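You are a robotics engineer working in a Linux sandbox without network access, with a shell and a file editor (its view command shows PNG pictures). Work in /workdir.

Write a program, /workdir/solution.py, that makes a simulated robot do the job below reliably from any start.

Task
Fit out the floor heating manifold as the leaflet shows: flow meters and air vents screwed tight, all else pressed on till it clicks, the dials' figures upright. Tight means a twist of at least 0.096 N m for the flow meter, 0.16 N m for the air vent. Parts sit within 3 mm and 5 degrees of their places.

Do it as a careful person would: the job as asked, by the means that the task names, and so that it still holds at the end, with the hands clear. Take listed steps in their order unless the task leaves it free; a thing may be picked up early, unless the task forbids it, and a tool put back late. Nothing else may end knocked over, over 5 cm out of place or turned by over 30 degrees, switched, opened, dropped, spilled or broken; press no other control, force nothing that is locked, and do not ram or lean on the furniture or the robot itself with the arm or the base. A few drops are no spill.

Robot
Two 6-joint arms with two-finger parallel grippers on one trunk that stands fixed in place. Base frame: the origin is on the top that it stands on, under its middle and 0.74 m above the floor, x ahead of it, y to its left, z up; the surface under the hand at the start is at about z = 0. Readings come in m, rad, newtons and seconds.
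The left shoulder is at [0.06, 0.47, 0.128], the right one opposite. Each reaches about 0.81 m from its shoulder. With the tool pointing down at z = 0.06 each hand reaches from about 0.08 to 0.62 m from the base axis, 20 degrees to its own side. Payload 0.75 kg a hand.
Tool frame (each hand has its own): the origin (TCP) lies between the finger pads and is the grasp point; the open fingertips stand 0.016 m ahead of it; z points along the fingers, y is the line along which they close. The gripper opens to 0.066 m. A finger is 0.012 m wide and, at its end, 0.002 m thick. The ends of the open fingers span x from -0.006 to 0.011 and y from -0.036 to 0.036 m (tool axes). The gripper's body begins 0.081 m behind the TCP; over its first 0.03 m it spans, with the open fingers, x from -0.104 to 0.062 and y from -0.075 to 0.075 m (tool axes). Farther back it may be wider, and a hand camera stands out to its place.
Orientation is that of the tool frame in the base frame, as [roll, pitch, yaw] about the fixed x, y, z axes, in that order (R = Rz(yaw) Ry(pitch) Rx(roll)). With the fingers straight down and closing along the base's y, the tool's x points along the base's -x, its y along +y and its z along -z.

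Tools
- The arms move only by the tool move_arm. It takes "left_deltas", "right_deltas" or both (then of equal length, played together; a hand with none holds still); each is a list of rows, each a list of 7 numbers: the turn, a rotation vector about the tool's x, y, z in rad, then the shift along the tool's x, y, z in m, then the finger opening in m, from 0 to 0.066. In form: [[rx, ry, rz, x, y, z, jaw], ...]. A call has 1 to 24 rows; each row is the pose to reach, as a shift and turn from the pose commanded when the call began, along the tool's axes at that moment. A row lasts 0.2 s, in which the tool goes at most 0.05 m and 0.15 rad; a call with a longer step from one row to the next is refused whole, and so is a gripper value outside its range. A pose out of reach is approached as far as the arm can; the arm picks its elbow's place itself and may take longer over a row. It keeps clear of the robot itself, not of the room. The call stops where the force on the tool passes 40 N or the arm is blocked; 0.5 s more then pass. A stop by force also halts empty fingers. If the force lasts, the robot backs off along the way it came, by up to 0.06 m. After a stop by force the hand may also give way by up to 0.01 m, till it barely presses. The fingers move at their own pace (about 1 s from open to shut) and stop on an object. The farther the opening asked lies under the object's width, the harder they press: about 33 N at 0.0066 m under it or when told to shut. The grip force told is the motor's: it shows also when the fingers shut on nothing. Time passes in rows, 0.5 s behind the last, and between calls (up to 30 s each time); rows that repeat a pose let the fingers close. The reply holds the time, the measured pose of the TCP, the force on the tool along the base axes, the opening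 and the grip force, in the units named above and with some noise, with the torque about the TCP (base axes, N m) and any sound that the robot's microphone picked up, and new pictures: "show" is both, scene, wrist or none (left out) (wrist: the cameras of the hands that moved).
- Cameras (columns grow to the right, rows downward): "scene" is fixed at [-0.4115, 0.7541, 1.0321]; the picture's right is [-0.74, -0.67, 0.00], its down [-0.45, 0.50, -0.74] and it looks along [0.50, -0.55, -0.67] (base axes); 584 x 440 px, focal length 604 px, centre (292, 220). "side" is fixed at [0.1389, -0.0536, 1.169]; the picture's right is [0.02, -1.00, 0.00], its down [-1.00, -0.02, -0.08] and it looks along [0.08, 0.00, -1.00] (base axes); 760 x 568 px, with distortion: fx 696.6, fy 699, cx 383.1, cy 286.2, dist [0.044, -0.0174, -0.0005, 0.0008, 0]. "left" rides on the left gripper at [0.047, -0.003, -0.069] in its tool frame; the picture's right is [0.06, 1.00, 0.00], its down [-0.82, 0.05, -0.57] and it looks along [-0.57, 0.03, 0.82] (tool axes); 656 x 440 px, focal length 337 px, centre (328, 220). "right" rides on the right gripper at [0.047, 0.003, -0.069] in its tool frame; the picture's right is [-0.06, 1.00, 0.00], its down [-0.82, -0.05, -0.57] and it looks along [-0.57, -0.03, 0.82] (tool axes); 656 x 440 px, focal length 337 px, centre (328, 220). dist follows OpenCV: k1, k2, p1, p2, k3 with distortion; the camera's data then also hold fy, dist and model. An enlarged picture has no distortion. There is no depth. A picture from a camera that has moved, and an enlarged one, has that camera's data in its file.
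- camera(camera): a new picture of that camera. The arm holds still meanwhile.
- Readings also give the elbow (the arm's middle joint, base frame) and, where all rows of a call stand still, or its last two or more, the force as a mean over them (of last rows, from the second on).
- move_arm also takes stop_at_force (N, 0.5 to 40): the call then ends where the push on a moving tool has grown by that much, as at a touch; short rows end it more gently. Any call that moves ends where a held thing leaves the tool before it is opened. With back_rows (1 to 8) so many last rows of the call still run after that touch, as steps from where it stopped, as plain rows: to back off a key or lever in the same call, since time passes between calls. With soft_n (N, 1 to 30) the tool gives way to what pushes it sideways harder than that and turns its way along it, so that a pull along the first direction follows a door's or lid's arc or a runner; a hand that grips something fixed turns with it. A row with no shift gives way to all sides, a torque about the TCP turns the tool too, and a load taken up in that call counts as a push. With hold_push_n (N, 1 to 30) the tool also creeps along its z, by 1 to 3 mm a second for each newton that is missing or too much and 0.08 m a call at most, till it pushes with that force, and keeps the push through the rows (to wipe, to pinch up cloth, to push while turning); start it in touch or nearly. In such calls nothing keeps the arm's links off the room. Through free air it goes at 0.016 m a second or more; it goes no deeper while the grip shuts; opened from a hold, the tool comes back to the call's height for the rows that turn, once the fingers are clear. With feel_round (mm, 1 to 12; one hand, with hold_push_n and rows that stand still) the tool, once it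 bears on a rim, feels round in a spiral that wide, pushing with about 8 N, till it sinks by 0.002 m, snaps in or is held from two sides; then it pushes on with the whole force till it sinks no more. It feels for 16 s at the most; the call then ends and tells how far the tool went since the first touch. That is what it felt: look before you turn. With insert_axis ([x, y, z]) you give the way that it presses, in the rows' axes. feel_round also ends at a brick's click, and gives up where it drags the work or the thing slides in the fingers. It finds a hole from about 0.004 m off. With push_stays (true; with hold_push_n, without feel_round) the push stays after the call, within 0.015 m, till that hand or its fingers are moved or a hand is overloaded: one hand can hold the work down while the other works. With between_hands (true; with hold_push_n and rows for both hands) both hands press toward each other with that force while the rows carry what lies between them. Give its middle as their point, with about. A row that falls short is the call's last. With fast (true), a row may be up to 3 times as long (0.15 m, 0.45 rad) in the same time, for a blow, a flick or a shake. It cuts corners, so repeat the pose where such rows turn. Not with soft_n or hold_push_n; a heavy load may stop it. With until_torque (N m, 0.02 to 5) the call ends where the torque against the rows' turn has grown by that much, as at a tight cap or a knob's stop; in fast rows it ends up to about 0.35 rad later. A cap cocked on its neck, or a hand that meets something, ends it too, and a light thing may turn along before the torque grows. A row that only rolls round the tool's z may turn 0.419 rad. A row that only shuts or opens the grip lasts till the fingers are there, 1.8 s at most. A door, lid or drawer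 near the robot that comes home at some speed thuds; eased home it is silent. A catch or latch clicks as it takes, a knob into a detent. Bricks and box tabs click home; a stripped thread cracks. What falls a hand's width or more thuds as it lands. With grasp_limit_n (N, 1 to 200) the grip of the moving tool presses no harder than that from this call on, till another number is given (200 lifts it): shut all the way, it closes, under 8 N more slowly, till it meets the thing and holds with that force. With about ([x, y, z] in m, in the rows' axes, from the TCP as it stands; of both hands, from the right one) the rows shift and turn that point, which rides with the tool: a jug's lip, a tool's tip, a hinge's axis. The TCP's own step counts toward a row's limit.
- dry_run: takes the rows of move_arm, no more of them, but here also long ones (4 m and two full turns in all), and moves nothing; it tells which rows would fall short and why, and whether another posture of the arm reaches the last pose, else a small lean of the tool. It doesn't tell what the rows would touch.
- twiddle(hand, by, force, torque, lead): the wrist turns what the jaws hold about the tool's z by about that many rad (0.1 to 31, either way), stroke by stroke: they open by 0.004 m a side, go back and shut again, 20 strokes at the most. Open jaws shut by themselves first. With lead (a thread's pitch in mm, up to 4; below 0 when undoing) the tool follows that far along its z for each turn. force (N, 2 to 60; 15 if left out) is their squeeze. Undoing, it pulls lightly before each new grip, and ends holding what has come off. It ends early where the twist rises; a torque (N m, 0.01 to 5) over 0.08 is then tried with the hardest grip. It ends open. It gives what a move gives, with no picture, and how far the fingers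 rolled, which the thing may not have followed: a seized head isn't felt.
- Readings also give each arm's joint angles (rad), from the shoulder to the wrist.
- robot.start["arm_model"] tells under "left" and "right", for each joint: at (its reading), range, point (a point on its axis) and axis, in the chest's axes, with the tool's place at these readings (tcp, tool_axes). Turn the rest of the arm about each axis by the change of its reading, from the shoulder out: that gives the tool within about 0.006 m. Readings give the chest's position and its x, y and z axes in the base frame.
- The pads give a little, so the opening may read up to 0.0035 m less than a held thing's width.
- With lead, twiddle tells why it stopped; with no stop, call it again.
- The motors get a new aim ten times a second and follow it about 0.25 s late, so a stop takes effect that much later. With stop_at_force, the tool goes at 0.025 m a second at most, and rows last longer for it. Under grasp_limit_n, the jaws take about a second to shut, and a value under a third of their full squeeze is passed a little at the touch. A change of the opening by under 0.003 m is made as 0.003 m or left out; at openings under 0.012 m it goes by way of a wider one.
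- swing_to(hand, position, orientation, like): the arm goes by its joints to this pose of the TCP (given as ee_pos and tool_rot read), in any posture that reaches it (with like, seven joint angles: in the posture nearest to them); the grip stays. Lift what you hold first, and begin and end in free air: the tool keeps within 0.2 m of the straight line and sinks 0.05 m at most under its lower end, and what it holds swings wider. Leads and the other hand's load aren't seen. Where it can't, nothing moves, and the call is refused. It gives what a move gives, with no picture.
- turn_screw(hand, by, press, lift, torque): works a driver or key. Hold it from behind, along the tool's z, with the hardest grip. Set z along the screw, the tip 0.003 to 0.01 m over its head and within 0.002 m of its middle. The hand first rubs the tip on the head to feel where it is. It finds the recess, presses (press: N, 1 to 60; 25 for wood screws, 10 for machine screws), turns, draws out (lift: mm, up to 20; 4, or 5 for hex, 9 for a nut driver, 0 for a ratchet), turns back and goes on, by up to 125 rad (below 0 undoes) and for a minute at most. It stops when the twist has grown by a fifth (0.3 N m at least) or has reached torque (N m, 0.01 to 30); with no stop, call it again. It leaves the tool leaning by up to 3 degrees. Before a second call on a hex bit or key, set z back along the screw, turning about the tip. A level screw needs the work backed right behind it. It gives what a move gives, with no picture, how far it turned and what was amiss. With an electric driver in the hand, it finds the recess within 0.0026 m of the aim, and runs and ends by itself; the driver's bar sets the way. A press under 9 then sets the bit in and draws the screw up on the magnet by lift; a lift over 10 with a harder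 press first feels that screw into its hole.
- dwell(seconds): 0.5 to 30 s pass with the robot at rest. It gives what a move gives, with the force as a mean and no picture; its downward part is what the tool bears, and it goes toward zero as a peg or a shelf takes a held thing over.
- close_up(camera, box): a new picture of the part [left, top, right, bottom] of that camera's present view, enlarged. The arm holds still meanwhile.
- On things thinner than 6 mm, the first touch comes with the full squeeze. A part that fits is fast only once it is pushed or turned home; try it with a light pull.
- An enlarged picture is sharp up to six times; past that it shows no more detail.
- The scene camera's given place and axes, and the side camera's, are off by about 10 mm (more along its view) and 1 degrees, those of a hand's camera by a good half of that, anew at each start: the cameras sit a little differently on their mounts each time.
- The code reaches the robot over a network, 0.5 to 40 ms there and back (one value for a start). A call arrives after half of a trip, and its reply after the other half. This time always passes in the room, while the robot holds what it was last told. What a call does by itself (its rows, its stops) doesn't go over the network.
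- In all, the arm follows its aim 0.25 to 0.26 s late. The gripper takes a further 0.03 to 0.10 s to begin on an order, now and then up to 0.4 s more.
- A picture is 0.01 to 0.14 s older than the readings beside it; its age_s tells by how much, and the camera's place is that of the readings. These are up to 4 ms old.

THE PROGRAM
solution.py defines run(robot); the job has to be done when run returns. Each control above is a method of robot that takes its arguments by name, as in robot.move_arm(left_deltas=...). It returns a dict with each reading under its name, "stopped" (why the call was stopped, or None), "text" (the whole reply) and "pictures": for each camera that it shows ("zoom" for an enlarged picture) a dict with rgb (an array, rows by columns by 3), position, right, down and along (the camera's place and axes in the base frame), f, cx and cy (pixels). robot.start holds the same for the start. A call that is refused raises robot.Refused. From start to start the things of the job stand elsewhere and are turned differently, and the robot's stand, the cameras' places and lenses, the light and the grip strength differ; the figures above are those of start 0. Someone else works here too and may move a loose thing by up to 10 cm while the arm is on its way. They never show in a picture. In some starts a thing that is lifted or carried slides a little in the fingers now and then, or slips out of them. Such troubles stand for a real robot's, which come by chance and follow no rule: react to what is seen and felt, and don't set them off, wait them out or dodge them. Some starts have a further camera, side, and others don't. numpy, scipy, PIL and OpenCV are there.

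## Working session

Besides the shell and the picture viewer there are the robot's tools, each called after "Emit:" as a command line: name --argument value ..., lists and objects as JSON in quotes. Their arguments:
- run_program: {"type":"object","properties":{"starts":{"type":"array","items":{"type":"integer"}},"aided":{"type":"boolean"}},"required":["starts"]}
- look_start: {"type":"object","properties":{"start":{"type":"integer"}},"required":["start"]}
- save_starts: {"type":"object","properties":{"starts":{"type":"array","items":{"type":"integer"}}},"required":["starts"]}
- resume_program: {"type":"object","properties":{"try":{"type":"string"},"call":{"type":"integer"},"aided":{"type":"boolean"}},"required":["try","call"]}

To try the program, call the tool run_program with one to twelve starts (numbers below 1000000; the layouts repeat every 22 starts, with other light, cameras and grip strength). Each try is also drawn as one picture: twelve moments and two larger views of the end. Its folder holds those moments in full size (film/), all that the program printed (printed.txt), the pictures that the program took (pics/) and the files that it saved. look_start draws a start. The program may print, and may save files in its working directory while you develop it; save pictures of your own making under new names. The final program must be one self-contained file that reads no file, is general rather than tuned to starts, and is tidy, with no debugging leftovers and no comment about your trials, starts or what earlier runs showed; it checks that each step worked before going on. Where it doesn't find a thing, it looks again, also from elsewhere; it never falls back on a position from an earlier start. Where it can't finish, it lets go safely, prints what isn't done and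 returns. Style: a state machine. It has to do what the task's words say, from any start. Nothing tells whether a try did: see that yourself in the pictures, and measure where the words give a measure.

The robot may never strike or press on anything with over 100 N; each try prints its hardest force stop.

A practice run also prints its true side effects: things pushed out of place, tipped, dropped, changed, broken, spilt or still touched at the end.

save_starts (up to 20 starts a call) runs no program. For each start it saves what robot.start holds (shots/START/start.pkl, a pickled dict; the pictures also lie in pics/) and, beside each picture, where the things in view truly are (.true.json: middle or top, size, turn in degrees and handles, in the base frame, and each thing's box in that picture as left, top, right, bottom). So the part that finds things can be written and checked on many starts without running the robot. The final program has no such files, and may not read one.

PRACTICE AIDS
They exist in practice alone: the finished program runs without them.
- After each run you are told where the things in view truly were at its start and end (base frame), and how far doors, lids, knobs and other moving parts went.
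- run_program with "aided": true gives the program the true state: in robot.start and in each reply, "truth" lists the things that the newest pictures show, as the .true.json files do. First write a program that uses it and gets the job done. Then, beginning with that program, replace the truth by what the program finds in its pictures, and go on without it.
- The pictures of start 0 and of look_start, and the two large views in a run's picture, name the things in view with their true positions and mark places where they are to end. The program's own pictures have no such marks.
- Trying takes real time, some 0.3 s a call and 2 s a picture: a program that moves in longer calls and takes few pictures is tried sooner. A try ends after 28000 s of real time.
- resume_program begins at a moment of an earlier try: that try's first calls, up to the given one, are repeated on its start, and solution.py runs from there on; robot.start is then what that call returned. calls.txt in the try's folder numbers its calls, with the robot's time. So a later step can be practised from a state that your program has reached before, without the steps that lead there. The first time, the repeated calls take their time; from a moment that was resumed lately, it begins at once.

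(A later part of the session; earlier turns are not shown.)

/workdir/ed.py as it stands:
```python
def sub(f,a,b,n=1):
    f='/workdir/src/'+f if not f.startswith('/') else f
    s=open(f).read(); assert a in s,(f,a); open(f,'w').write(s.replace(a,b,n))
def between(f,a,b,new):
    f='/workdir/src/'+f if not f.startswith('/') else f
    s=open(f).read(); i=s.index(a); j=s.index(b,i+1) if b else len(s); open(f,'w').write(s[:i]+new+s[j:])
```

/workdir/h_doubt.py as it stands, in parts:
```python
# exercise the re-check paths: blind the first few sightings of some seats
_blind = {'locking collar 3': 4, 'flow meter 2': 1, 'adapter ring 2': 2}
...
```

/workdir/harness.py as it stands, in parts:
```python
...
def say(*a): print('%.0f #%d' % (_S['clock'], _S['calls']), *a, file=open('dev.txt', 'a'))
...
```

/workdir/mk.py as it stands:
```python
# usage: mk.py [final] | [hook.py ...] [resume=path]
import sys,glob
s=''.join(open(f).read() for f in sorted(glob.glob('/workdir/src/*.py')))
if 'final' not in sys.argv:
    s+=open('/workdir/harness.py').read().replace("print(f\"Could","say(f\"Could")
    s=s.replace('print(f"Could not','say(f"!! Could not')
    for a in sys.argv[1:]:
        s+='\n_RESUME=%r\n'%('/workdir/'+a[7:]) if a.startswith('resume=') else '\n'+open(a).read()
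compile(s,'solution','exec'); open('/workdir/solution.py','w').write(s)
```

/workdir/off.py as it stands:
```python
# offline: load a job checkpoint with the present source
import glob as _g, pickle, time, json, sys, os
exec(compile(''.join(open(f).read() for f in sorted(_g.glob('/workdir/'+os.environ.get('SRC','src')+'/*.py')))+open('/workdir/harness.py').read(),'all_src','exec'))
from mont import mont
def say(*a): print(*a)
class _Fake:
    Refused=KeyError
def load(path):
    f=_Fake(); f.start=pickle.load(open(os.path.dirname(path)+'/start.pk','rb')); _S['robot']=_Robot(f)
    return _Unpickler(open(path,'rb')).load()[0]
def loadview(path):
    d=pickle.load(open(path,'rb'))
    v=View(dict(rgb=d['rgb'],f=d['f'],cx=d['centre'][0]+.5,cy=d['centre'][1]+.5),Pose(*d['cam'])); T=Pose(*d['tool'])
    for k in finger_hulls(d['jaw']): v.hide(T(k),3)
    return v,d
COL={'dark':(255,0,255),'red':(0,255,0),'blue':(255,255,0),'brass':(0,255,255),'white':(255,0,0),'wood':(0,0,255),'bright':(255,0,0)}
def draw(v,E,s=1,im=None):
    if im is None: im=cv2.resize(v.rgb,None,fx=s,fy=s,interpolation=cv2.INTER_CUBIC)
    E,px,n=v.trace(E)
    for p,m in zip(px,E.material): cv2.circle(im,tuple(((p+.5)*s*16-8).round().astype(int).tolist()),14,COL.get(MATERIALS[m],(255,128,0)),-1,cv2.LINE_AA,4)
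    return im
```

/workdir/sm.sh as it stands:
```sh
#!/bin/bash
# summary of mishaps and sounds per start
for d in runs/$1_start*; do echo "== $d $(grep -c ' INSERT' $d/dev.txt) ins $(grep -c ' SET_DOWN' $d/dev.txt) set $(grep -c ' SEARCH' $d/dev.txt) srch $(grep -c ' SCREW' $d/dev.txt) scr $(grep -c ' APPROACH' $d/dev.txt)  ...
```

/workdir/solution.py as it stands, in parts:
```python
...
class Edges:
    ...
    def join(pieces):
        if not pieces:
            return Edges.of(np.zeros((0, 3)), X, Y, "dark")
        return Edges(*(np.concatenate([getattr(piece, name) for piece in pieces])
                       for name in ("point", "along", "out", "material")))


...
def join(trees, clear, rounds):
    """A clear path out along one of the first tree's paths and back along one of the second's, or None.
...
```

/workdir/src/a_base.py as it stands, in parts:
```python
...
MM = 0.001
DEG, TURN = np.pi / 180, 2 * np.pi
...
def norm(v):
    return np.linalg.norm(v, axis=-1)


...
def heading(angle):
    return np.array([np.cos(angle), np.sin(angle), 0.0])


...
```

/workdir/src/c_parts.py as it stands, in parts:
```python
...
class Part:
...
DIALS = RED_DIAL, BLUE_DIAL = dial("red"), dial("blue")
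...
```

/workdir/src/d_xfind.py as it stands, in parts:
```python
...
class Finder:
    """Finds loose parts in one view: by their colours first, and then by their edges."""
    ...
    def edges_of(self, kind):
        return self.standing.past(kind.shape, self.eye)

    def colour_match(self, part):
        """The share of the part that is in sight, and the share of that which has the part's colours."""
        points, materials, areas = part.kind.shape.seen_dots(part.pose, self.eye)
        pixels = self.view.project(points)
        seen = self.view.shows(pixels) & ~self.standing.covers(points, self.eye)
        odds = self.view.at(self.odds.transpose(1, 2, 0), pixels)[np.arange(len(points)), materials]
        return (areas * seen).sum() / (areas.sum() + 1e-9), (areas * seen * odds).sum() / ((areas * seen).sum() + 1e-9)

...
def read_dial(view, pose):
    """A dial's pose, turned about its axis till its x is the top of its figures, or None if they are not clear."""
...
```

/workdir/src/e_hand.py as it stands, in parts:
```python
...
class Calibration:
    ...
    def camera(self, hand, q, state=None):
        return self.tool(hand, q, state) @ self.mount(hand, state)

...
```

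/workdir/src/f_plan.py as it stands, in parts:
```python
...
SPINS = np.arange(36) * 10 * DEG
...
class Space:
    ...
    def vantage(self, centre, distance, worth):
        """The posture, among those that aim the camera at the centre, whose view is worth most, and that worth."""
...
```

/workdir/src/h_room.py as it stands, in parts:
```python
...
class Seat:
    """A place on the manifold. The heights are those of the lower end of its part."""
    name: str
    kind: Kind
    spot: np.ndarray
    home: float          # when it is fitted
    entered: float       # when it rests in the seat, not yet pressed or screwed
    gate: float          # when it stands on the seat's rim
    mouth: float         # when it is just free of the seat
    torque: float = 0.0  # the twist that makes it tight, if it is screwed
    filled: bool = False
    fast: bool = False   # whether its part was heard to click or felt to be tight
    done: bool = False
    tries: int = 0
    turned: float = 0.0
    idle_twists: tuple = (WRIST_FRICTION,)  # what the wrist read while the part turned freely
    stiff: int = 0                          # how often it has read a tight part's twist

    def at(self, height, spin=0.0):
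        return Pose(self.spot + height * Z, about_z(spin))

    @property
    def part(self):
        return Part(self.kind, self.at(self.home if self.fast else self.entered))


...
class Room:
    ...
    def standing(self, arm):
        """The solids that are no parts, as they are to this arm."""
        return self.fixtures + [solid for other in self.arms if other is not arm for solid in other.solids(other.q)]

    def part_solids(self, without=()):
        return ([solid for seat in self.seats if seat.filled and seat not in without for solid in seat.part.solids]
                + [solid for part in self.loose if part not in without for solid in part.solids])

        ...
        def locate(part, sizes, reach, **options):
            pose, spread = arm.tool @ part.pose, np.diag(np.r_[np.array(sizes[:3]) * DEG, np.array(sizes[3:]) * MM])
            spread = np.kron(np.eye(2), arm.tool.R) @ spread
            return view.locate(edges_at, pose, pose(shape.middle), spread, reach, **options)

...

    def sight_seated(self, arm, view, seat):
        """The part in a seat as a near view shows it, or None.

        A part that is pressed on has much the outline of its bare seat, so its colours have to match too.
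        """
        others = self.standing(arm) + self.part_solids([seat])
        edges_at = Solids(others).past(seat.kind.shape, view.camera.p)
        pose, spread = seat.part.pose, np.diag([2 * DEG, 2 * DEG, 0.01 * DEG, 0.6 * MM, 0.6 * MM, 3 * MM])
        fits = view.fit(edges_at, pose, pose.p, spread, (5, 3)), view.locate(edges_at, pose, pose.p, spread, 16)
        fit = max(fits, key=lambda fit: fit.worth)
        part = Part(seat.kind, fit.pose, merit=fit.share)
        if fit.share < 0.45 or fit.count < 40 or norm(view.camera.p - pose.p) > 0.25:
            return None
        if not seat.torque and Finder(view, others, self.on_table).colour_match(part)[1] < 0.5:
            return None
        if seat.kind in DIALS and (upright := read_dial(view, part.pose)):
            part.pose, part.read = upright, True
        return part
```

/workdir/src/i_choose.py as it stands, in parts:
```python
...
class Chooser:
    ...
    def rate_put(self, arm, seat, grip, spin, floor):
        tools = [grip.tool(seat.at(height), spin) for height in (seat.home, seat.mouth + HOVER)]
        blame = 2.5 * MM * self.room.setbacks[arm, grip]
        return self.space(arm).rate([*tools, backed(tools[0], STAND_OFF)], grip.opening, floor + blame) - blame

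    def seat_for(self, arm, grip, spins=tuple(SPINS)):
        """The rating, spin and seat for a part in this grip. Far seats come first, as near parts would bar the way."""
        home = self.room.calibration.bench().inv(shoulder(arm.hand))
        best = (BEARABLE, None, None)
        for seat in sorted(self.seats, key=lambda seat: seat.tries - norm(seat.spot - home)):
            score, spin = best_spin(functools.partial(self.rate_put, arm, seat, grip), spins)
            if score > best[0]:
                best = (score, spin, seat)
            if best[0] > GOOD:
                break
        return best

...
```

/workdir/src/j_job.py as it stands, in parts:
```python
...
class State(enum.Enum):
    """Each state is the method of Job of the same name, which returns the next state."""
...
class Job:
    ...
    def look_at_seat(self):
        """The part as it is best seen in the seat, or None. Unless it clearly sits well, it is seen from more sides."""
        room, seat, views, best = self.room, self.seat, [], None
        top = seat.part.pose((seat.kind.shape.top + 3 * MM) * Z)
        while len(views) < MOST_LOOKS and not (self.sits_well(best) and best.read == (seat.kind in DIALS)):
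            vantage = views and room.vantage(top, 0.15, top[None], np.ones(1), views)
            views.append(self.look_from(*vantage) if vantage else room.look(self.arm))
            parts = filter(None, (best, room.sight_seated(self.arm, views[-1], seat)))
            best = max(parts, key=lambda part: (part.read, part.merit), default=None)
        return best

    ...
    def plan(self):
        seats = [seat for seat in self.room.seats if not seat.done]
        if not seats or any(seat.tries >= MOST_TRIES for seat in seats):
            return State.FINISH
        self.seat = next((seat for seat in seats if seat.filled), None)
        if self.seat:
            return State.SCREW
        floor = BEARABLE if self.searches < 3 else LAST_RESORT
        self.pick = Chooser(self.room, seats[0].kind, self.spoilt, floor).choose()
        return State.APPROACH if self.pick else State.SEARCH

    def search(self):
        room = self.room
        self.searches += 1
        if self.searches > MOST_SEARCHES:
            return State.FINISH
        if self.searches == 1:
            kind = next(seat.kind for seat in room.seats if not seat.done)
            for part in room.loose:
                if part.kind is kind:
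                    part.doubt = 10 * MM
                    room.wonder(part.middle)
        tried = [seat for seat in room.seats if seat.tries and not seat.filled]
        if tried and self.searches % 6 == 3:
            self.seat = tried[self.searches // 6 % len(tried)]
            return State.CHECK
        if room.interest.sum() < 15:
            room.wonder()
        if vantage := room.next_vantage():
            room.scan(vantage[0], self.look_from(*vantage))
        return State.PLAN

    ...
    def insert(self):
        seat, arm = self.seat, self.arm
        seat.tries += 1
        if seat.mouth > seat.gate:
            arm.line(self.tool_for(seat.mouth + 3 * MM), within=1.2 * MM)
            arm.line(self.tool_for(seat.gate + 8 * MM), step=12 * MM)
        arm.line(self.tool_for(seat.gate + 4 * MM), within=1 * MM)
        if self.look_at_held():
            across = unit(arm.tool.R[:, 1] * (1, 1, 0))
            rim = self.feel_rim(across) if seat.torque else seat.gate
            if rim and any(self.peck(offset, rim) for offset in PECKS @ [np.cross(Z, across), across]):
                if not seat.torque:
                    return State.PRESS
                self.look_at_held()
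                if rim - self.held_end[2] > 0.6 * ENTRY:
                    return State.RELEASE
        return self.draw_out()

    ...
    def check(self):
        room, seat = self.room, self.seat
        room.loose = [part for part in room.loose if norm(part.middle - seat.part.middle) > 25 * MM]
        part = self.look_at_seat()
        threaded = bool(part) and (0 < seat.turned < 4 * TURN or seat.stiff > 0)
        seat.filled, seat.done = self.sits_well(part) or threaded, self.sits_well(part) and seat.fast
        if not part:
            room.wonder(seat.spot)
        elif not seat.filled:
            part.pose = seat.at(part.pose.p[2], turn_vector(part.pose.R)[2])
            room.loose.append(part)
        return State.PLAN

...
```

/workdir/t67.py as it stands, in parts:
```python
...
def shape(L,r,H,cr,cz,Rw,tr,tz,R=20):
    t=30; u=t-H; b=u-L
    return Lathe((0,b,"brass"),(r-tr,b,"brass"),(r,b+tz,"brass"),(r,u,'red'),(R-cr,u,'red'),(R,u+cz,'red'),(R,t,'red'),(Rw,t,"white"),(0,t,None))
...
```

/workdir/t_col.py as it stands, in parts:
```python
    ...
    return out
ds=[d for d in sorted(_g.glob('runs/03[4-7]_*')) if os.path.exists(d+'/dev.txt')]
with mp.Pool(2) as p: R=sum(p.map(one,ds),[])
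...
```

```bash
cd /workdir; ls -la --time-style=full-iso | sort -k6,7 | tail -40; echo; ls -la --time-style=full-iso src src_bak7; echo; ls runs | wc -l; ls runs | tail -40 | tr '\n' ' '; echo; du -sh runs; df -h . | tail -1
```

```text
-rw-r--r--   1 agent agent     1304 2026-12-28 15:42:21.192703632 +0000 t60.py
-rw-r--r--   1 agent agent     1524 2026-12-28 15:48:46.836657395 +0000 t62.py
-rw-r--r--   1 agent agent     3860 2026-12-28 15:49:09.589576770 +0000 t61.py
-rw-r--r--   1 agent agent      426 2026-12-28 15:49:58.659470285 +0000 t63.py
-rw-r--r--   1 agent agent      605 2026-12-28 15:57:08.767309249 +0000 t64.py
-rw-r--r--   1 agent agent      864 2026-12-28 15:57:27.267491731 +0000 h_lash.py
-rw-r--r--   1 agent agent      835 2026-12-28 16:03:53.807394905 +0000 h_fric.py
-rw-r--r--   1 agent agent      393 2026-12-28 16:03:53.876257467 +0000 t65.py
-rw-r--r--   1 agent agent     1426 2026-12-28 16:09:23.399525967 +0000 t66.py
-rw-r--r--   1 agent agent     1643 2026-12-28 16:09:47.378344776 +0000 t67.py
-rw-r--r--   1 agent agent     1355 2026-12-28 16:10:35.203324490 +0000 h_feel.py
-rw-r--r--   1 agent agent      891 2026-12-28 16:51:32.599646878 +0000 h_twist.py
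-rw-r--r--   1 agent agent      367 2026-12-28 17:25:56.227745533 +0000 tm.py
-rw-r--r--   1 agent agent      996 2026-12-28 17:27:21.155749593 +0000 h_over.py
-rw-r--r--   1 agent agent     1818 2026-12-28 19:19:11.017142502 +0000 t68.py
-rwxr-xr-x   1 agent agent      522 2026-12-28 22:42:13.566987129 +0000 sm.sh
-rw-r--r--   1 agent agent      529 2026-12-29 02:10:46.597250970 +0000 o2.txt
-rw-r--r--   1 agent agent      529 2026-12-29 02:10:47.133250995 +0000 a2.txt
-rw-r--r--   1 agent agent     1415 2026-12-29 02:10:53.117893086 +0000 t57.py
-rw-r--r--   1 agent agent     1195 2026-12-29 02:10:53.120101229 +0000 off.py
-rw-r--r--   1 agent agent      725 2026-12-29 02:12:09.085254913 +0000 a1.txt
-rw-r--r--   1 agent agent      725 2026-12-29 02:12:09.589254937 +0000 o1.txt
-rw-r--r--   1 agent agent     7950 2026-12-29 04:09:39.205983688 +0000 harness.py
-rw-r--r--   1 agent agent   133190 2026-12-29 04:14:58.383276819 +0000 solution.py
drwxr-xr-x   3 agent agent     4096 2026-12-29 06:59:08.624950545 +0000 start0
drwxr-xr-x   2 agent agent     4096 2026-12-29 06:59:08.631331107 +0000 pics
drwxr-xr-x  22 root  root      4096 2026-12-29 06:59:09.731331147 +0000 ..
drwxr-xr-x  42 agent agent     4096 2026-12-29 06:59:27.927331812 +0000 shots
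drwxr-xr-x   2 agent agent     4096 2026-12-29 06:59:48.079332549 +0000 __pycache__
drwxr-xr-x   2 agent agent     4096 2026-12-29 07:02:21.635338161 +0000 src_bak1
drwxr-xr-x   2 agent agent     4096 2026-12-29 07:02:26.967338356 +0000 src_bak2
drwxr-xr-x   2 agent agent     4096 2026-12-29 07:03:10.459339946 +0000 src_bak3
drwxr-xr-x   2 agent agent     4096 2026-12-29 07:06:21.771346938 +0000 v
drwxr-xr-x   2 agent agent     4096 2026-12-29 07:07:06.655348578 +0000 src
drwxr-xr-x 159 agent agent     4096 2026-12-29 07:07:06.655348578 +0000 runs
drwxr-xr-x   2 agent agent     4096 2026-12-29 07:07:12.639348797 +0000 src_bak4
drwxr-xr-x   2 agent agent     4096 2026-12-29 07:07:12.639348797 +0000 src_bak5
drwxr-xr-x   2 agent agent     4096 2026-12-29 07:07:12.639348797 +0000 src_bak6
drwxr-xr-x   2 agent agent     4096 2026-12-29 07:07:12.639348797 +0000 src_bak7
drwxr-xr-x  16 agent agent     4096 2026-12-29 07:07:13.943348845 +0000 .

src:
total 156
drwxr-xr-x  2 agent agent  4096 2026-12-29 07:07:06.655348578 +0000 .
drwxr-xr-x 16 agent agent  4096 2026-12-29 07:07:13.943348845 +0000 ..
-rw-r--r--  1 agent agent  3097 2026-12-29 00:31:47.626626646 +0000 a_base.py
-rw-r--r--  1 agent agent 11383 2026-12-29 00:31:47.626799127 +0000 b_shapes.py
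-rw-r--r--  1 agent agent  5706 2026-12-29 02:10:46.662322406 +0000 c_bench.py
-rw-r--r--  1 agent agent  6724 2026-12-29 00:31:47.627524568 +0000 c_parts.py
-rw-r--r--  1 agent agent  9444 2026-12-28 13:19:17.567611503 +0000 d_view.py
-rw-r--r--  1 agent agent 14217 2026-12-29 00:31:47.627817528 +0000 d_xfind.py
-rw-r--r--  1 agent agent  8619 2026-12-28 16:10:35.199203104 +0000 e_hand.py
-rw-r--r--  1 agent agent 10402 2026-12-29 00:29:44.916374454 +0000 f_plan.py
-rw-r--r--  1 agent agent  8682 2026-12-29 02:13:49.813188252 +0000 g_arm.py
-rw-r--r--  1 agent agent 15036 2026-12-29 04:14:58.310071070 +0000 h_room.py
-rw-r--r--  1 agent agent 10329 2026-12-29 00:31:47.628917750 +0000 i_choose.py
-rw-r--r--  1 agent agent 20892 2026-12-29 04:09:39.205705938 +0000 j_job.py

src_bak7:
total 8
drwxr-xr-x  2 agent agent 4096 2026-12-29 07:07:12.639348797 +0000 .
drwxr-xr-x 16 agent agent 4096 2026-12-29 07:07:13.943348845 +0000 ..

157
035_start21 035_start7 036_start101 036_start102 036_start104 036_start105 036_start106 036_start107 036_start108 036_start109 036_start110 036_start111 036_start112 036_start15 037_start104 037_start113 037_start114 037_start115 037_start116 037_start117 037_start118 037_start119 037_start120 037_start121 037_start122 037_start126 038_start1000 038_start1001 038_start1002 038_start1003 038_start1004 038_start1005 038_start1006 038_start1007 038_start1008 038_start1009 038_start1010 038_start1011 039_start1000 039_start1003 
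3.6G	runs
/dev/vda        252G  5.4G   76G   7% /
```

```bash
cd /workdir; wc -l solution.py; grep -c "development harness" solution.py; grep -n "MOST_LOOKS\|BLIND\|colour_match(part)\[1\]\|_HOOK" solution.py; echo ---; grep -n "MOST_LOOKS\|colour_match(part)\[1\]" src/*.py; echo ---; cat src_bak7/*.py | md5sum; cat src/*.py | md5sum; for d in runs/03[6-9]*; do echo $d $(ls $d | wc -l) $(ls $d | grep -v '^[jvo][0-9]' | tr '\n' ' '); done
```

```text
2649 solution.py
1
1866:        if not seat.torque and Finder(view, others, self.on_table).colour_match(part)[1] < 0.5:
2089:MOST_STATES, MOST_TRIES, MOST_LOOKS, MOST_SEARCHES, MOST_MISHAPS = 900, 10, 4, 36, 60
2170:        while len(views) < MOST_LOOKS and not (self.sits_well(best) and best.read == (seat.kind in DIALS)):
2603:    return _HOOK(s, state, r)
2605:def _HOOK(job, state, nxt): return nxt
2635:def _HOOK(job,state,nxt):
2645:        _S['m4'] += 1; say('    BLIND'); return None
2647:        _blind[seat.name] -= 1; say('    BLIND'); return None
---
src/h_room.py:275:        if not seat.torque and Finder(view, others, self.on_table).colour_match(part)[1] < 0.5:
src/j_job.py:25:MOST_STATES, MOST_TRIES, MOST_LOOKS, MOST_SEARCHES, MOST_MISHAPS = 900, 10, 4, 36, 60
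src/j_job.py:106:        while len(views) < MOST_LOOKS and not (self.sits_well(best) and best.read == (seat.kind in DIALS)):
---
d41d8cd98f00b204e9800998ecf8427e  -
ba4a9e03984df37a364eff50cb68719c  -
runs/036_start101 0
runs/036_start102 0
runs/036_start104 0
runs/036_start105 0
runs/036_start106 0
runs/036_start107 0
runs/036_start108 0
runs/036_start109 0
runs/036_start110 0
runs/036_start111 0
runs/036_start112 0
runs/036_start15 0
runs/037_start104 0
runs/037_start113 0
runs/037_start114 0
runs/037_start115 0
runs/037_start116 0
runs/037_start117 0
runs/037_start118 0
runs/037_start119 0
runs/037_start120 0
runs/037_start121 0
runs/037_start122 0
runs/037_start126 0
runs/038_start1000 0
runs/038_start1001 0
runs/038_start1002 0
runs/038_start1003 0
runs/038_start1004 0
runs/038_start1005 0
runs/038_start1006 0
runs/038_start1007 0
runs/038_start1008 0
runs/038_start1009 0
runs/038_start1010 0
runs/038_start1011 0
runs/039_start1000 0
runs/039_start1003 0cat: 'src_bak7/*.py': No such file or directory
```

```bash
cd /workdir; python3 - <<'E'
import glob
src=''.join(open(f).read() for f in sorted(glob.glob('src/*.py'))); sol=open('solution.py').read(); h=open('harness.py').read()
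want=(src+h.replace('print(f"Could','say(f"Could')).replace('print(f"Could not','say(f"!! Could not')
print('sources + harness match the last build:',sol.startswith(want))
tail=sol[len(want):]; i=tail.index('# exercise')
open('h_cap.py','w').write(tail[:i].strip()+'\n'); open('h_doubt.py','w').write(tail[i:]); print(tail)
E
mkdir -p keep; tar czf keep/src_0715.tgz src harness.py mk.py; python3 mk.py final; grep -c "harness\|BLIND" solution.py; for d in runs/*; do n=$(ls $d | wc -l); [ $n -gt 0 ] && echo -n "$d:$n "; done; echo; ls shots | tr '\n' ' '
```

```text
sources + harness match the last build: True

def _HOOK(job,state,nxt):
    if job.mishaps>14 or _S['clock']>2400: return State.FINISH if state is not State.FINISH and nxt is not State.END else nxt
    return nxt

# exercise the re-check paths: blind the first few sightings of some seats
_blind = {'locking collar 3': 4, 'flow meter 2': 1, 'adapter ring 2': 2}
_true_seated = Room.sight_seated
def _fake_seated(s, arm, view, seat):
    r = _true_seated(s, arm, view, seat)
    if seat.name == 'flow meter 4' and seat.fast and _S.setdefault('m4', 0) < 4:
        _S['m4'] += 1; say('    BLIND'); return None
    if _blind.get(seat.name, 0) > 0:
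        _blind[seat.name] -= 1; say('    BLIND'); return None
    return r
Room.sight_seated = _fake_seated

0
runs/003_start1:4 runs/004_start1:4 runs/005_start1:5 runs/006_start1:5 runs/006_start2:5 runs/006_start3:5 runs/006_start4:5 runs/006_start5:5 runs/006_start6:5 runs/007_start1:6 runs/008_start1:6 runs/009_start1:6 runs/009_start2:6 runs/009_start3:6 runs/010_start1:6 runs/011_start1:18 runs/012_start3:19 runs/013_start25:15 runs/013_start3:15 runs/013_start47:6 runs/014_start25:27 runs/014_start3:27 runs/015_start0:64 runs/016_start0:117 runs/016_start22:53 runs/016_start44:84 runs/016_start66:88 runs/017_start22:4 runs/018_start44:10 runs/019_start0:35 runs/019_start1:22 runs/019_start10:13 runs/019_start2:13 runs/019_start3:28 runs/019_start4:25 runs/019_start5:13 runs/019_start6:13 runs/019_start7:13 runs/019_start8:47 runs/019_start9:13 runs/020_start10:32 runs/020_start11:44 runs/020_start12:22 runs/020_start13:44 runs/020_start14:28 runs/020_start15:26 runs/020_start2:26 runs/020_start5:22 runs/020_start6:22 runs/020_start7:38 runs/020_start9:44 runs/021_start16:131 runs/021_start39:58 runs/021_start62:16 runs/021_start85:85 runs/022_start100:95 runs/022_start16:44 runs/022_start17:36 runs/022_start18:40 runs/022_start19:30 runs/022_start20:28 runs/022_start21:34 runs/022_start62:96 runs/022_start94:121 runs/023_start100:12 runs/024_start39:10 runs/025_start62:5 runs/026_start62:5 runs/027_start62:6 runs/028_start0:72 runs/028_start10:147 runs/028_start17:43 runs/028_start19:90 runs/028_start2:147 runs/028_start20:55 runs/028_start21:95 runs/028_start3:55 runs/028_start4:87 runs/028_start6:104 runs/028_start7:55 runs/028_start8:75 runs/029_start3:16 runs/029_start8:16 runs/030_start2:15 runs/030_start8:16 runs/031_start10:6 runs/031_start2:6 runs/031_start3:6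 runs/031_start4:6 runs/031_start8:6 runs/032_start10:181 runs/032_start3:153 runs/032_start4:171 runs/032_start8:51 runs/033_start8:9 runs/034_start0:483 runs/034_start1:299 runs/034_start10:453 runs/034_start11:450 runs/034_start2:442 runs/034_start3:518 runs/034_start4:457 runs/034_start5:435 runs/034_start6:457 runs/034_start7:363 runs/034_start8:482 runs/034_start9:471 
0 1 10 11 12 13 14 15 16 17 18 19 2 20 21 22 23 24 25 26 27 28 29 3 30 31 32 33 34 35 36 37 38 39 4 5 6 7 8 9 
```

```bash
cd /workdir; python3 - <<'E'
from ed import *
sub('h_room.py','''    done: bool = False
    tries: int = 0
''','''    done: bool = False
    unclear: bool = False  # whether it needs a look before the job goes on
    tries: int = 0
''')
sub('h_room.py','''    filled: bool = False
    fast: bool = False   # whether''','''    filled: bool = False
    fast: bool = False     # whether''')
between('h_room.py','    def sight_seated(',None,'''    def sight_seated(self, arm, view, seat):
        """The part in a seat as a near view shows it, by its edges and its colours, or None."""
        finder = Finder(view, self.standing(arm) + self.part_solids([seat]), self.on_table)
        edges_at, pose = finder.edges_of(seat.kind), seat.part.pose
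        spread = np.diag([2 * DEG, 2 * DEG, 0.01 * DEG, 0.6 * MM, 0.6 * MM, 3 * MM])
        fits = view.fit(edges_at, pose, pose.p, spread, (5, 3)), view.locate(edges_at, pose, pose.p, spread, 16)
        fit = max(fits, key=lambda fit: fit.worth)
        part = Part(seat.kind, fit.pose, merit=fit.share)
        if fit.share < 0.45 or fit.count < 40 or norm(finder.eye - pose.p) > 0.25 or finder.colour_match(part)[1] < 0.5:
            return None
        if seat.kind in DIALS and (upright := read_dial(view, part.pose)):
            part.pose, part.read = upright, True
        return part
''')
sub('j_job.py','''        self.seat = next((seat for seat in seats if seat.filled), None)
        if self.seat:
            return State.SCREW
''','''        self.seat = next((seat for seat in seats if seat.unclear or seat.filled), None)
        if self.seat:
            return State.CHECK if self.seat.unclear else State.SCREW
''')
sub('j_job.py','''        tried = [seat for seat in room.seats if seat.tries and not seat.filled]
        if tried and self.searches % 6 == 3:
            self.seat = tried[self.searches // 6 % len(tried)]
            return State.CHECK
''','''        if self.searches % 10 == 3:
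            for seat in room.seats:
                seat.unclear = seat.tries > 0 and not seat.filled
''')
sub('j_job.py','= 900, 10, 4, 36, 60','= 900, 12, 4, 30, 60')
sub('j_job.py','''        seat.tries += 1
        if seat.mouth''','''        seat.tries, seat.unclear = seat.tries + 1, True
        if seat.mouth''')
sub('j_job.py','''        room.loose = [part for part in room.loose if norm(part.middle - seat.part.middle) > 25 * MM]
        part = self.look_at_seat()
''','''        room.loose = [part for part in room.loose if norm(part.middle - seat.part.middle) > 25 * MM]
        seat.unclear = False
        part = self.look_at_seat()
''')
sub('i_choose.py','''        for seat in sorted(self.seats, key=lambda seat: seat.tries - norm(seat.spot - home)):
            score, spin''','''        for seat in sorted(self.seats, key=lambda seat: seat.tries - norm(seat.spot - home)):
            if best[2] and seat.tries > best[2].tries + 2:
                break
            score, spin''')
E
sed -n 1,32p src/h_room.py; sed -i "s/runs\/03\[4-7\]_\*/runs\/03[24]_*/" t_seat.py 2>/dev/null; ls t_seat.py t_col.py 2>&1; ls runs/034_start0 | grep -v '^[jvo][0-9]'; ls runs/034_start0 | cut -c1 | sort | uniq -c
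```

```text
# ---------------------------------------------------------------- what is known of the room

@dataclass(eq=False)
class Seat:
    """A place on the manifold. The heights are those of the lower end of its part."""
    name: str
    kind: Kind
    spot: np.ndarray
    home: float          # when it is fitted
    entered: float       # when it rests in the seat, not yet pressed or screwed
    gate: float          # when it stands on the seat's rim
    mouth: float         # when it is just free of the seat
    torque: float = 0.0  # the twist that makes it tight, if it is screwed
    filled: bool = False
    fast: bool = False     # whether its part was heard to click or felt to be tight
    done: bool = False
    unclear: bool = False  # whether it needs a look before the job goes on
    tries: int = 0
    turned: float = 0.0
    idle_twists: tuple = (WRIST_FRICTION,)  # what the wrist read while the part turned freely
    stiff: int = 0                          # how often it has read a tight part's twist

    def at(self, height, spin=0.0):
        return Pose(self.spot + height * Z, about_z(spin))

    @property
    def part(self):
        return Part(self.kind, self.at(self.home if self.fast else self.entered))


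ls: cannot access 't_seat.py': No such file or directory
ls: cannot access 't_col.py': No such file or directory
calls.txt
dev.txt
moves.pk
printed.txt
solution.py
      1 c
      1 d
    182 j
      1 m
    148 o
      1 p
      1 s
    148 v
```

```bash
cd /workdir; python3 - <<'E'
from ed import *
sub('h_room.py','''    filled: bool = False
    fast: bool = False     # whether its part was heard to click or felt to be tight
    done: bool = False
    unclear: bool = False  # whether it needs a look before the job goes on
''','''    filled: bool = False
    fast: bool = False   # whether its part was heard to click or felt to be tight
    done: bool = False
    stale: bool = False  # whether it needs a look before the job goes on
''')
for f in ('j_job.py',):
    s=open('src/'+f).read().replace('seat.unclear','seat.stale'); open('src/'+f,'w').write(s)
sub('/workdir/h_doubt.py',"{'locking collar 3': 4, 'flow meter 2': 1, 'adapter ring 2': 2}","{'locking collar 3': 4, 'flow meter 2': 4, 'adapter ring 2': 4, 'valve actuator 3': 4, 'air vent on the flow bar': 2, 'red dial on the flow bar': 4}")
sub('/workdir/h_cap.py','2400','3400')
E
grep -n "stale\|unclear" src/*.py; tar czf keep/src_0720.tgz src harness.py mk.py h_cap.py h_doubt.py; python3 mk.py h_cap.py h_doubt.py
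```

```text
src/h_room.py:19:    stale: bool = False  # whether it needs a look before the job goes on
src/j_job.py:156:        """The height at which the part stands on the seat's rim, going by the arm's readings, or None if unclear."""
src/j_job.py:229:        self.seat = next((seat for seat in seats if seat.stale or seat.filled), None)
src/j_job.py:231:            return State.CHECK if self.seat.stale else State.SCREW
src/j_job.py:249:                seat.stale = seat.tries > 0 and not seat.filled
src/j_job.py:350:        seat.tries, seat.stale = seat.tries + 1, True
src/j_job.py:407:        seat.stale = False
```

Emit:
run_program --starts '[1003,1008]' --aided true

```text
start 1003: the program ran to its end; ended at 1742 s after 1314 calls; force stops 0; side effects: none; picture: runs/040_start1003/film.png
truly, at the start (base frame, m): flow meter middle [0.209, -0.049, 0.011], turned 179.0 degrees; locking collar middle [0.51, -0.163, 0.008], turned -22.0 degrees; adapter ring middle [0.513, -0.23, 0.006], turned 49.0 degrees; valve actuator middle [0.349, -0.392, 0.026], turned 132.0 degrees; flow meter middle [0.441, 0.399, 0.011], turned 171.0 degrees; locking collar middle [0.178, -0.169, 0.008], turned -147.0 degrees; adapter ring middle [0.503, -0.48, 0.006], turned 118.0 degrees; valve actuator middle [0.492, -0.355, 0.026], turned -42.0 degrees; flow meter middle [0.534, 0.117, 0.011], turned 65.0 degrees; locking collar middle [0.196, 0.059, 0.008], turned 122.0 degrees; adapter ring middle [0.37, -0.255, 0.006], turned 44.0 degrees; valve actuator middle [0.42, -0.532, 0.026], turned 88.0 degrees; flow meter middle [0.532, 0.043, 0.011], turned 18.0 degrees; locking collar middle [0.561, -0.292, 0.008], turned 5.0 degrees; adapter ring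 middle [0.221, -0.248, 0.006], turned 72.0 degrees; valve actuator middle [0.196, -0.388, 0.026], turned 104.0 degrees
truly, at the end (base frame, m): flow meter middle [0.415, 0.055, 0.134], turned -86.0 degrees; locking collar middle [0.129, 0.005, 0.008], turned -25.0 degrees; adapter ring middle [0.513, -0.23, 0.006], turned 49.0 degrees; valve actuator middle [0.349, -0.392, 0.026], turned 132.0 degrees; flow meter middle [0.415, 0.005, 0.134], turned 175.0 degrees; locking collar middle [0.415, -0.095, 0.121], turned 93.0 degrees; adapter ring middle [0.503, -0.48, 0.006], turned 118.0 degrees; valve actuator middle [0.492, -0.355, 0.026], turned -42.0 degrees; flow meter middle [0.415, -0.045, 0.134], turned -165.0 degrees; locking collar middle [0.415, 0.055, 0.121], turned 155.0 degrees; adapter ring middle [0.37, -0.255, 0.006], turned 44.0 degrees; valve actuator middle [0.42, -0.532, 0.026], turned 88.0 degrees; flow meter middle [0.415, -0.095, 0.134], turned 159.0 degrees; locking collar middle [0.415, -0.045, 0.121], turned 58.0 degrees; adapter ring middle [0.221, -0.248, 0.006], turned 72.0 degrees; valve actuator middle [0.196, -0.388, 0.026], turned 104.0 degrees
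Not done: locking collar 2, locking collar 3, air vent on the flow bar, air vent on the return bar, adapter ring 1, adapter ring 2, adapter ring 3, adapter ring 4, valve actuator 1, valve actuator 2, valve actuator 3, valve actuator 4, red dial on the flow bar, blue dial on the return bar

start 1008: the program ran to its end; ended at 1053 s after 792 calls; force stops 1, the hardest at 40 N; side effects: none; picture: runs/040_start1008/film.png
truly, at the start (base frame, m): flow meter middle [0.088, 0.029, 0.011], turned -123.0 degrees; locking collar middle [0.454, -0.599, 0.008], turned -166.0 degrees; adapter ring middle [0.264, -0.447, 0.006], turned 134.0 degrees; valve actuator middle [0.427, -0.335, 0.026], turned 49.0 degrees; flow meter middle [0.461, -0.065, 0.011], turned 17.0 degrees; locking collar middle [0.417, -0.449, 0.008], turned -37.0 degrees; adapter ring middle [0.182, -0.442, 0.006], turned -113.0 degrees; valve actuator middle [0.33, -0.594, 0.026], turned 176.0 degrees; flow meter middle [0.118, 0.129, 0.011], turned -70.0 degrees; locking collar middle [0.292, -0.373, 0.008], turned -90.0 degrees; adapter ring middle [0.038, -0.2, 0.006], turned 35.0 degrees; valve actuator middle [0.516, -0.441, 0.026], turned -43.0 degrees; flow meter middle [0.193, 0.096, 0.011], turned 110.0 degrees; locking collar middle [0.441, -0.154, 0.008], turned -176.0 degrees; adapter ring middle [0.334, -0.466, 0.006], turned 180.0 degrees; valve actuator middle [0.429, -0.218, 0.026], turned 135.0 degrees
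truly, at the end (base frame, m): flow meter middle [0.315, -0.095, 0.134], turned 75.0 degrees; locking collar middle [0.315, -0.195, 0.121], turned -97.0 degrees; adapter ring middle [0.264, -0.447, 0.006], turned 134.0 degrees; valve actuator middle [0.427, -0.335, 0.026], turned 49.0 degrees; flow meter middle [0.315, -0.045, 0.134], turned -99.0 degrees; locking collar middle [0.315, -0.145, 0.121], turned 12.0 degrees; adapter ring middle [0.182, -0.442, 0.006], turned -113.0 degrees; valve actuator middle [0.33, -0.594, 0.026], turned 176.0 degrees; flow meter middle [0.315, -0.145, 0.134], turned 45.0 degrees; locking collar middle [0.315, -0.045, 0.121], turned -50.0 degrees; adapter ring middle [0.038, -0.2, 0.006], turned 35.0 degrees; valve actuator middle [0.516, -0.441, 0.026], turned -43.0 degrees; flow meter middle [0.315, -0.195, 0.134], turned 6.0 degrees; locking collar middle [0.315, -0.095, 0.121], turned -165.0 degrees; adapter ring middle [0.334, -0.466, 0.006], turned 180.0 degrees; valve actuator middle [0.429, -0.218, 0.026], turned 135.0 degrees
Not done: locking collar 3, air vent on the flow bar, air vent on the return bar, adapter ring 1, adapter ring 2, adapter ring 3, adapter ring 4, valve actuator 1, valve actuator 2, valve actuator 3, valve actuator 4, red dial on the flow bar, blue dial on the return bar
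```

```bash
cd /workdir; python3 mk.py final; ./sm.sh 040 150 30; for d in runs/040*; do echo == $d; grep "BLIND\|seated\|SEARCH\|INSERT\|SET_DOWN\|FINISH" $d/dev.txt | cut -c1-110 | awk '{ $2=""; print }' | grep -B2 -A3 "BLIND\|False" | cut -c1-80 | head -90; done
```

```text
== runs/040_start1003 19 ins 5 set 9 srch 4 scr 12 appr 83 sinks 3 snaps 68 free
573 #377     seated flow meter 4 False 0.00 0 [0. 0. 0. 0. 0. 0.] search 0.00
643 #430     seated flow meter 2 False 0.73 134 [ 1.1  1.  -0.   0.2  0.3  5.4] search 0.73
679 #452     seated flow meter 2 False 0.00 0 [0.  0.  0.  0.  0.  5.5] search 0.00
1170 #830     seated locking collar 3 False 0.00 0 [0. 0. 0. 0. 0. 0.] search 0.00
1171 #832     seated locking collar 3 False 0.00 0 [0. 0. 0. 0. 0. 0.] search 0.00
1172 #834     seated locking collar 3 False 0.00 0 [0. 0. 0. 0. 0. 0.] search 0.00
1173 #836     seated locking collar 3 False 0.00 0 [0. 0. 0. 0. 0. 0.] search 0.00
1337 #979     seated locking collar 3 False 0.00 0 [0. 0. 0. 0. 0. 0.] search 0.00
1338 #981     seated locking collar 3 False 0.00 0 [0. 0. 0. 0. 0. 0.] search 0.00
1339 #983     seated locking collar 3 False 0.00 0 [0. 0. 0. 0. 0. 0.] search 0.00
1340 #985     seated locking collar 3 False 0.00 0 [0. 0. 0. 0. 0. 0.] search 0.00
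1535 #1146     seated locking collar 3 False 0.00 0 [0. 0. 0. 0. 0. 0.] search 0.00
1536 #1148     seated locking collar 3 False 0.00 0 [0. 0. 0. 0. 0. 0.] search 0.00
1537 #1150     seated locking collar 3 False 0.00 0 [0. 0. 0. 0. 0. 0.] search 0.00
1538 #1152     seated locking collar 3 False 0.00 0 [0. 0. 0. 0. 0. 0.] search 0.00
== runs/040_start1008 9 ins 4 set 36 srch 4 scr 12 appr 13 sinks 4 snaps 66 free
461 #336 !! Could not put the part into its seat: stopped in row 18 (left hand): the force on the tool passed its limit at 40 N (the readings are from
477 #352     seated flow meter 2 False 0.00 0 [0.  0.  0.  0.  0.  5.5] search 0.00
689 #513     seated flow meter 4 False 0.00 0 [0. 0. 0. 0. 0. 0.] search 0.00
875 #678     seated locking collar 3 False 0.00 0 [0. 0. 0. 0. 0. 0.] search 0.00
876 #680     seated locking collar 3 False 0.00 0 [0. 0. 0. 0. 0. 0.] search 0.00
877 #682     seated locking collar 3 False 0.00 0 [0. 0. 0. 0. 0. 0.] search 0.00
878 #684     seated locking collar 3 False 0.00 0 [0. 0. 0. 0. 0. 0.] search 0.00
946 #720     seated locking collar 3 False 0.00 0 [0. 0. 0. 0. 0. 0.] search 0.00
947 #722     seated locking collar 3 False 0.00 0 [0. 0. 0. 0. 0. 0.] search 0.00
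948 #724     seated locking collar 3 False 0.00 0 [0. 0. 0. 0. 0. 0.] search 0.00
949 #726     seated locking collar 3 False 0.00 0 [0. 0. 0. 0. 0. 0.] search 0.00
1011 #763     seated locking collar 3 False 0.00 0 [0. 0. 0. 0. 0. 0.] search 0.00
1012 #765     seated locking collar 3 False 0.00 0 [0. 0. 0. 0. 0. 0.] search 0.00
1013 #767     seated locking collar 3 False 0.00 0 [0. 0. 0. 0. 0. 0.] search 0.00
1014 #769     seated locking collar 3 False 0.00 0 [0. 0. 0. 0. 0. 0.] search 0.00
== runs/040_start1003
269  seated flow meter 4 True 0.95 131 [ 0.2 0.8 -0. 0.3 -0.1 5.3] search 0.95
337  seated flow meter 4 True 0.99 126 [ 0.2 -0.1 0. 0.2 0.2 0.1] search 0.99
337  BLIND
339  seated flow meter 4 True 0.91 132 [ 0.2 0.1 -0. -0.2 0.5 -0.4] search 0.91
339  BLIND
342  seated flow meter 4 True 1.00 124 [-0.2 -0.4 -0. 0.3 -0.2 -0.1] search 1.00
342  BLIND
343  seated flow meter 4 True 1.00 124 [-0.3 -0.4 -0. 0.3 -0.2 0. ] search 1.00
343  BLIND
364  SET_DOWN
397  INSERT flow meter 3
420  seated flow meter 3 True 0.80 131 [ 0. 1. 0. -0.2 -0. 5.4] search 0.80
--
556  SEARCH
562  SEARCH
573  seated flow meter 4 False 0.00 0 [0. 0. 0. 0. 0. 0.] search 0.00
577  seated flow meter 4 True 1.00 82 [ 0.2 0.1 0. -0.1 0.1 0.1] search 1.00
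577  SEARCH
581  SEARCH
590  SEARCH
618  INSERT flow meter 2
643  seated flow meter 2 False 0.73 134 [ 1.1 1. -0. 0.2 0.3 5.4] search 0.73
643  BLIND
647  seated flow meter 2 True 0.89 123 [-0.7 0.1 0. 0.1 -0.5 4.1] search 0.89
647  BLIND
651  seated flow meter 2 True 0.99 132 [-0.1 0.1 -0. 0.2 -0.1 5.1] search 0.99
651  BLIND
658  seated flow meter 2 True 0.90 123 [ 0.6 -0.2 0. 0. 0.5 3.9] search 0.90
658  BLIND
658  SEARCH
661  SEARCH
670  SEARCH
679  seated flow meter 2 False 0.00 0 [0. 0. 0. 0. 0. 5.5] search 0.00
682  seated flow meter 2 True 0.98 123 [ 0.2 -0.3 0. 0.2 0.1 5.5] search 0.98
857  seated flow meter 2 True 0.92 133 [-0.1 0.2 -0. 0.3 -0.3 -0.1] search 0.92
879  INSERT locking collar 4
--
976  INSERT locking collar 3
1001  seated locking collar 3 True 0.69 101 [-1.8 1.7 -0. -0.4 -0.5 0.1] search 
1001  BLIND
1002  seated locking collar 3 True 0.76 100 [-2.4 1.2 0. -0.2 -0.3 0. ] search 0
1002  BLIND
1003  seated locking collar 3 True 0.75 99 [-1.8 1.5 -0. -0.5 -0.3 0.1] search 0
1003  BLIND
1004  seated locking collar 3 True 0.73 99 [-1.1 0.5 -0. -0.3 0.1 -0.1] search 0
1004  BLIND
1027  INSERT locking collar 3
1084  INSERT locking collar 3
1090  INSERT locking collar 3
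1158  SET_DOWN
1170  seated locking collar 3 False 0.00 0 [0. 0. 0. 0. 0. 0.] search 0.00
1171  seated locking collar 3 False 0.00 0 [0. 0. 0. 0. 0. 0.] search 0.00
1172  seated locking collar 3 False 0.00 0 [0. 0. 0. 0. 0. 0.] search 0.00
1173  seated locking collar 3 False 0.00 0 [0. 0. 0. 0. 0. 0.] search 0.00
1187  INSERT locking collar 3
1252  INSERT locking collar 3
1258  INSERT locking collar 3
1325  SET_DOWN
1337  seated locking collar 3 False 0.00 0 [0. 0. 0. 0. 0. 0.] search 0.00
1338  seated locking collar 3 False 0.00 0 [0. 0. 0. 0. 0. 0.] search 0.00
1339  seated locking collar 3 False 0.00 0 [0. 0. 0. 0. 0. 0.] search 0.00
1340  seated locking collar 3 False 0.00 0 [0. 0. 0. 0. 0. 0.] search 0.00
1364  INSERT locking collar 3
1438  INSERT locking collar 3
1515  INSERT locking collar 3
1520  SET_DOWN
1535  seated locking collar 3 False 0.00 0 [0. 0. 0. 0. 0. 0.] search 0.00
1536  seated locking collar 3 False 0.00 0 [0. 0. 0. 0. 0. 0.] search 0.00
1537  seated locking collar 3 False 0.00 0 [0. 0. 0. 0. 0. 0.] search 0.00
1538  seated locking collar 3 False 0.00 0 [0. 0. 0. 0. 0. 0.] search 0.00
1556  INSERT locking collar 3
1631  INSERT locking collar 3
1711  INSERT locking collar 3
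== runs/040_start1008
189  INSERT flow meter 2
215  seated flow meter 2 True 0.89 132 [ 0.7 -0.4 0. -0.3 -0.3 5.6] search 0.89
215  BLIND
218  seated flow meter 2 True 0.96 124 [-0.7 -0. -0. -0. -0.6 4.4] search 0.96
218  BLIND
225  seated flow meter 2 True 0.99 133 [-0.1 -0.1 0. 0.1 0.2 5.2] search 0.99
225  BLIND
228  seated flow meter 2 True 0.90 125 [ 0.2 -0.1 0. -0.2 0.5 2.9] search 0.90
228  BLIND
241  SET_DOWN
274  INSERT flow meter 1
297  seated flow meter 1 True 0.82 133 [-0.7 -0.8 0. -0.4 0.1 5. ] search 0.82
--
455  INSERT flow meter 2
463  SET_DOWN
477  seated flow meter 2 False 0.00 0 [0. 0. 0. 0. 0. 5.5] search 0.00
480  seated flow meter 2 True 1.00 123 [-0.1 -0.5 0. 0.2 -0.2 5.2] search 1.00
555  seated flow meter 2 True 0.98 125 [ 0.1 0.2 0. -0. -0.1 0.1] search 0.98
580  INSERT flow meter 4
604  seated flow meter 4 True 0.89 131 [-0.3 0. 0. -0.1 0.2 5.2] search 0.89
668  seated flow meter 4 True 0.98 124 [ 0.1 0.1 0. 0. 0.2 -0.8] search 0.98
668  BLIND
671  seated flow meter 4 True 0.96 123 [ 0.4 0.6 0. -0.2 0. -1.5] search 0.96
671  BLIND
673  seated flow meter 4 True 0.98 129 [ 0.1 0.8 0. -0.2 -0. 0.3] search 0.98
673  BLIND
676  seated flow meter 4 True 0.96 124 [-0.4 -0.3 0. 0.2 -0.4 -1.1] search 0.96
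676  BLIND
676  SEARCH
679  SEARCH
683  SEARCH
689  seated flow meter 4 False 0.00 0 [0. 0. 0. 0. 0. 0.] search 0.00
692  seated flow meter 4 True 1.00 82 [ 0.2 -0.1 0. 0.2 -0. -0.1] search 1.00
708  INSERT locking collar 1
728  seated locking collar 1 True 0.80 99 [-2.5 -1.4 0. 0.8 -0.1 -1.2] search 0.
--
794  INSERT locking collar 3
815  seated locking collar 3 True 0.80 100 [-3.8 -0. 0. 0.4 -0.5 -1.1] search 0.
815  BLIND
816  seated locking collar 3 True 0.83 99 [-2.9 -1.7 -0. 1.1 -0.1 -1. ] search 0
816  BLIND
816  seated locking collar 3 True 0.83 100 [-3.6 3. 0. -0.7 -0.8 0. ] search 0.8
816  BLIND
818  seated locking collar 3 True 0.82 99 [-3.5 2.9 0. -0.6 -0.8 -0. ] search 0.
818  BLIND
838  INSERT locking collar 4
855  seated locking collar 4 True 0.87 99 [-2.9 -1.1 -0. 0.9 -0.2 -0.7] search 0
855  SEARCH
859  SEARCH
863  SEARCH
875  seated locking collar 3 False 0.00 0 [0. 0. 0. 0. 0. 0.] search 0.00
876  seated locking collar 3 False 0.00 0 [0. 0. 0. 0. 0. 0.] search 0.00
877  seated locking collar 3 False 0.00 0 [0. 0. 0. 0. 0. 0.] search 0.00
878  seated locking collar 3 False 0.00 0 [0. 0. 0. 0. 0. 0.] search 0.00
878  SEARCH
884  SEARCH
889  SEARCH
--
928  SEARCH
936  SEARCH
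946  seated locking collar 3 False 0.00 0 [0. 0. 0. 0. 0. 0.] search 0.00
947  seated locking collar 3 False 0.00 0 [0. 0. 0. 0. 0. 0.] search 0.00
948  seated locking collar 3 False 0.00 0 [0. 0. 0. 0. 0. 0.] search 0.00
949  seated locking collar 3 False 0.00 0 [0. 0. 0. 0. 0. 0.] search 0.00
949  SEARCH
954  SEARCH
958  SEARCH
--
996  SEARCH
1000  SEARCH
1011  seated locking collar 3 False 0.00 0 [0. 0. 0. 0. 0. 0.] search 0.00
1012  seated locking collar 3 False 0.00 0 [0. 0. 0. 0. 0. 0.] search 0.00
1013  seated locking collar 3 False 0.00 0 [0. 0. 0. 0. 0. 0.] search 0.00
1014  seated locking collar 3 False 0.00 0 [0. 0. 0. 0. 0. 0.] search 0.00
1014  SEARCH
1017  SEARCH
1020  SEARCH
```

```bash
cd /workdir; python3 - <<'E'
from ed import *
sub('j_job.py','''        top = seat.part.pose((seat.kind.shape.top + 3 * MM) * Z)
''','''        top = seat.part.pose((seat.kind.shape.top + 3 * MM) * Z)
        rim = top + seat.kind.shape.radius * np.array([heading(spin) for spin in SPINS[::6]])
''')
sub('j_job.py','room.vantage(top, 0.15, top[None], np.ones(1), views)','room.vantage(top, 0.15, rim, np.ones(len(rim)), views)')
sub('i_choose.py','''            if best[2] and seat.tries > best[2].tries + 2:
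                break
''','')
sub('i_choose.py','''        blame = 2.5 * MM * self.room.setbacks[arm, grip]
''','''        blame = MM * (2.5 * self.room.setbacks[arm, grip] + seat.tries - min(other.tries for other in self.seats))
''')
E
cat > t_van.py <<'E'
# does every seat get three distinct further viewpoints, at every stage of the job and for every bench place?
exec(open('off.py').read())
def say(*a): pass
for d in ('runs/040_start1003','runs/040_start1008'):
    job=load(sorted(_g.glob(d+'/j*.pk'))[-1]); room=job.room; home=room.calibration.state[:2].copy()
    for shift in ((0,0),(-.05,.08),(.03,-.08)):
        room.calibration.state[:2]=home+shift; room.loose=[]; out=[]
        for s in room.seats: s.filled=s.fast=s.done=False
        for s in room.seats:
            s.filled=s.fast=True
            top=s.part.pose((s.kind.shape.top+3*MM)*Z); rim=top+s.kind.shape.radius*np.array([heading(a) for a in SPINS[::6]]); views=[]
            for k in range(4):
                r=room.vantage(top,0.15,rim,np.ones(len(rim)),views)
                if not r: break
                views.append(type('V',(),dict(camera=room.calibration.camera(r[0].hand,r[1]))))
            out.append(len(views))
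        print(d,room.calibration.state[:2]*1e3,out)
E
time python3 t_van.py; tar czf keep/src_0750.tgz src harness.py mk.py h_cap.py h_doubt.py; python3 mk.py h_cap.py h_doubt.py
```

```text
runs/040_start1003 [365.7 -18.1] [4, 4, 4, 4, 4, 3, 3, 4, 3, 4, 4, 4, 4, 4, 4, 4, 4, 3, 4, 4]
runs/040_start1003 [315.7  61.9] [4, 4, 4, 4, 4, 4, 4, 4, 4, 4, 4, 4, 4, 4, 4, 4, 4, 4, 4, 4]
runs/040_start1003 [395.7 -98.1] [3, 3, 4, 3, 2, 3, 4, 4, 3, 4, 4, 4, 4, 4, 4, 3, 4, 4, 4, 4]
runs/040_start1008 [ 264.2 -123.5] [4, 4, 4, 4, 4, 3, 3, 4, 4, 4, 4, 4, 4, 4, 4, 4, 4, 4, 4, 4]
runs/040_start1008 [214.2 -43.5] [4, 4, 4, 4, 4, 4, 4, 4, 4, 4, 4, 4, 4, 4, 4, 4, 4, 4, 4, 4]
runs/040_start1008 [ 294.2 -203.5] [4, 4, 4, 4, 4, 3, 3, 4, 4, 4, 4, 4, 4, 4, 4, 4, 4, 4, 4, 4]
real	0m10.580s
user	0m9.587s
sys	0m1.028s
```

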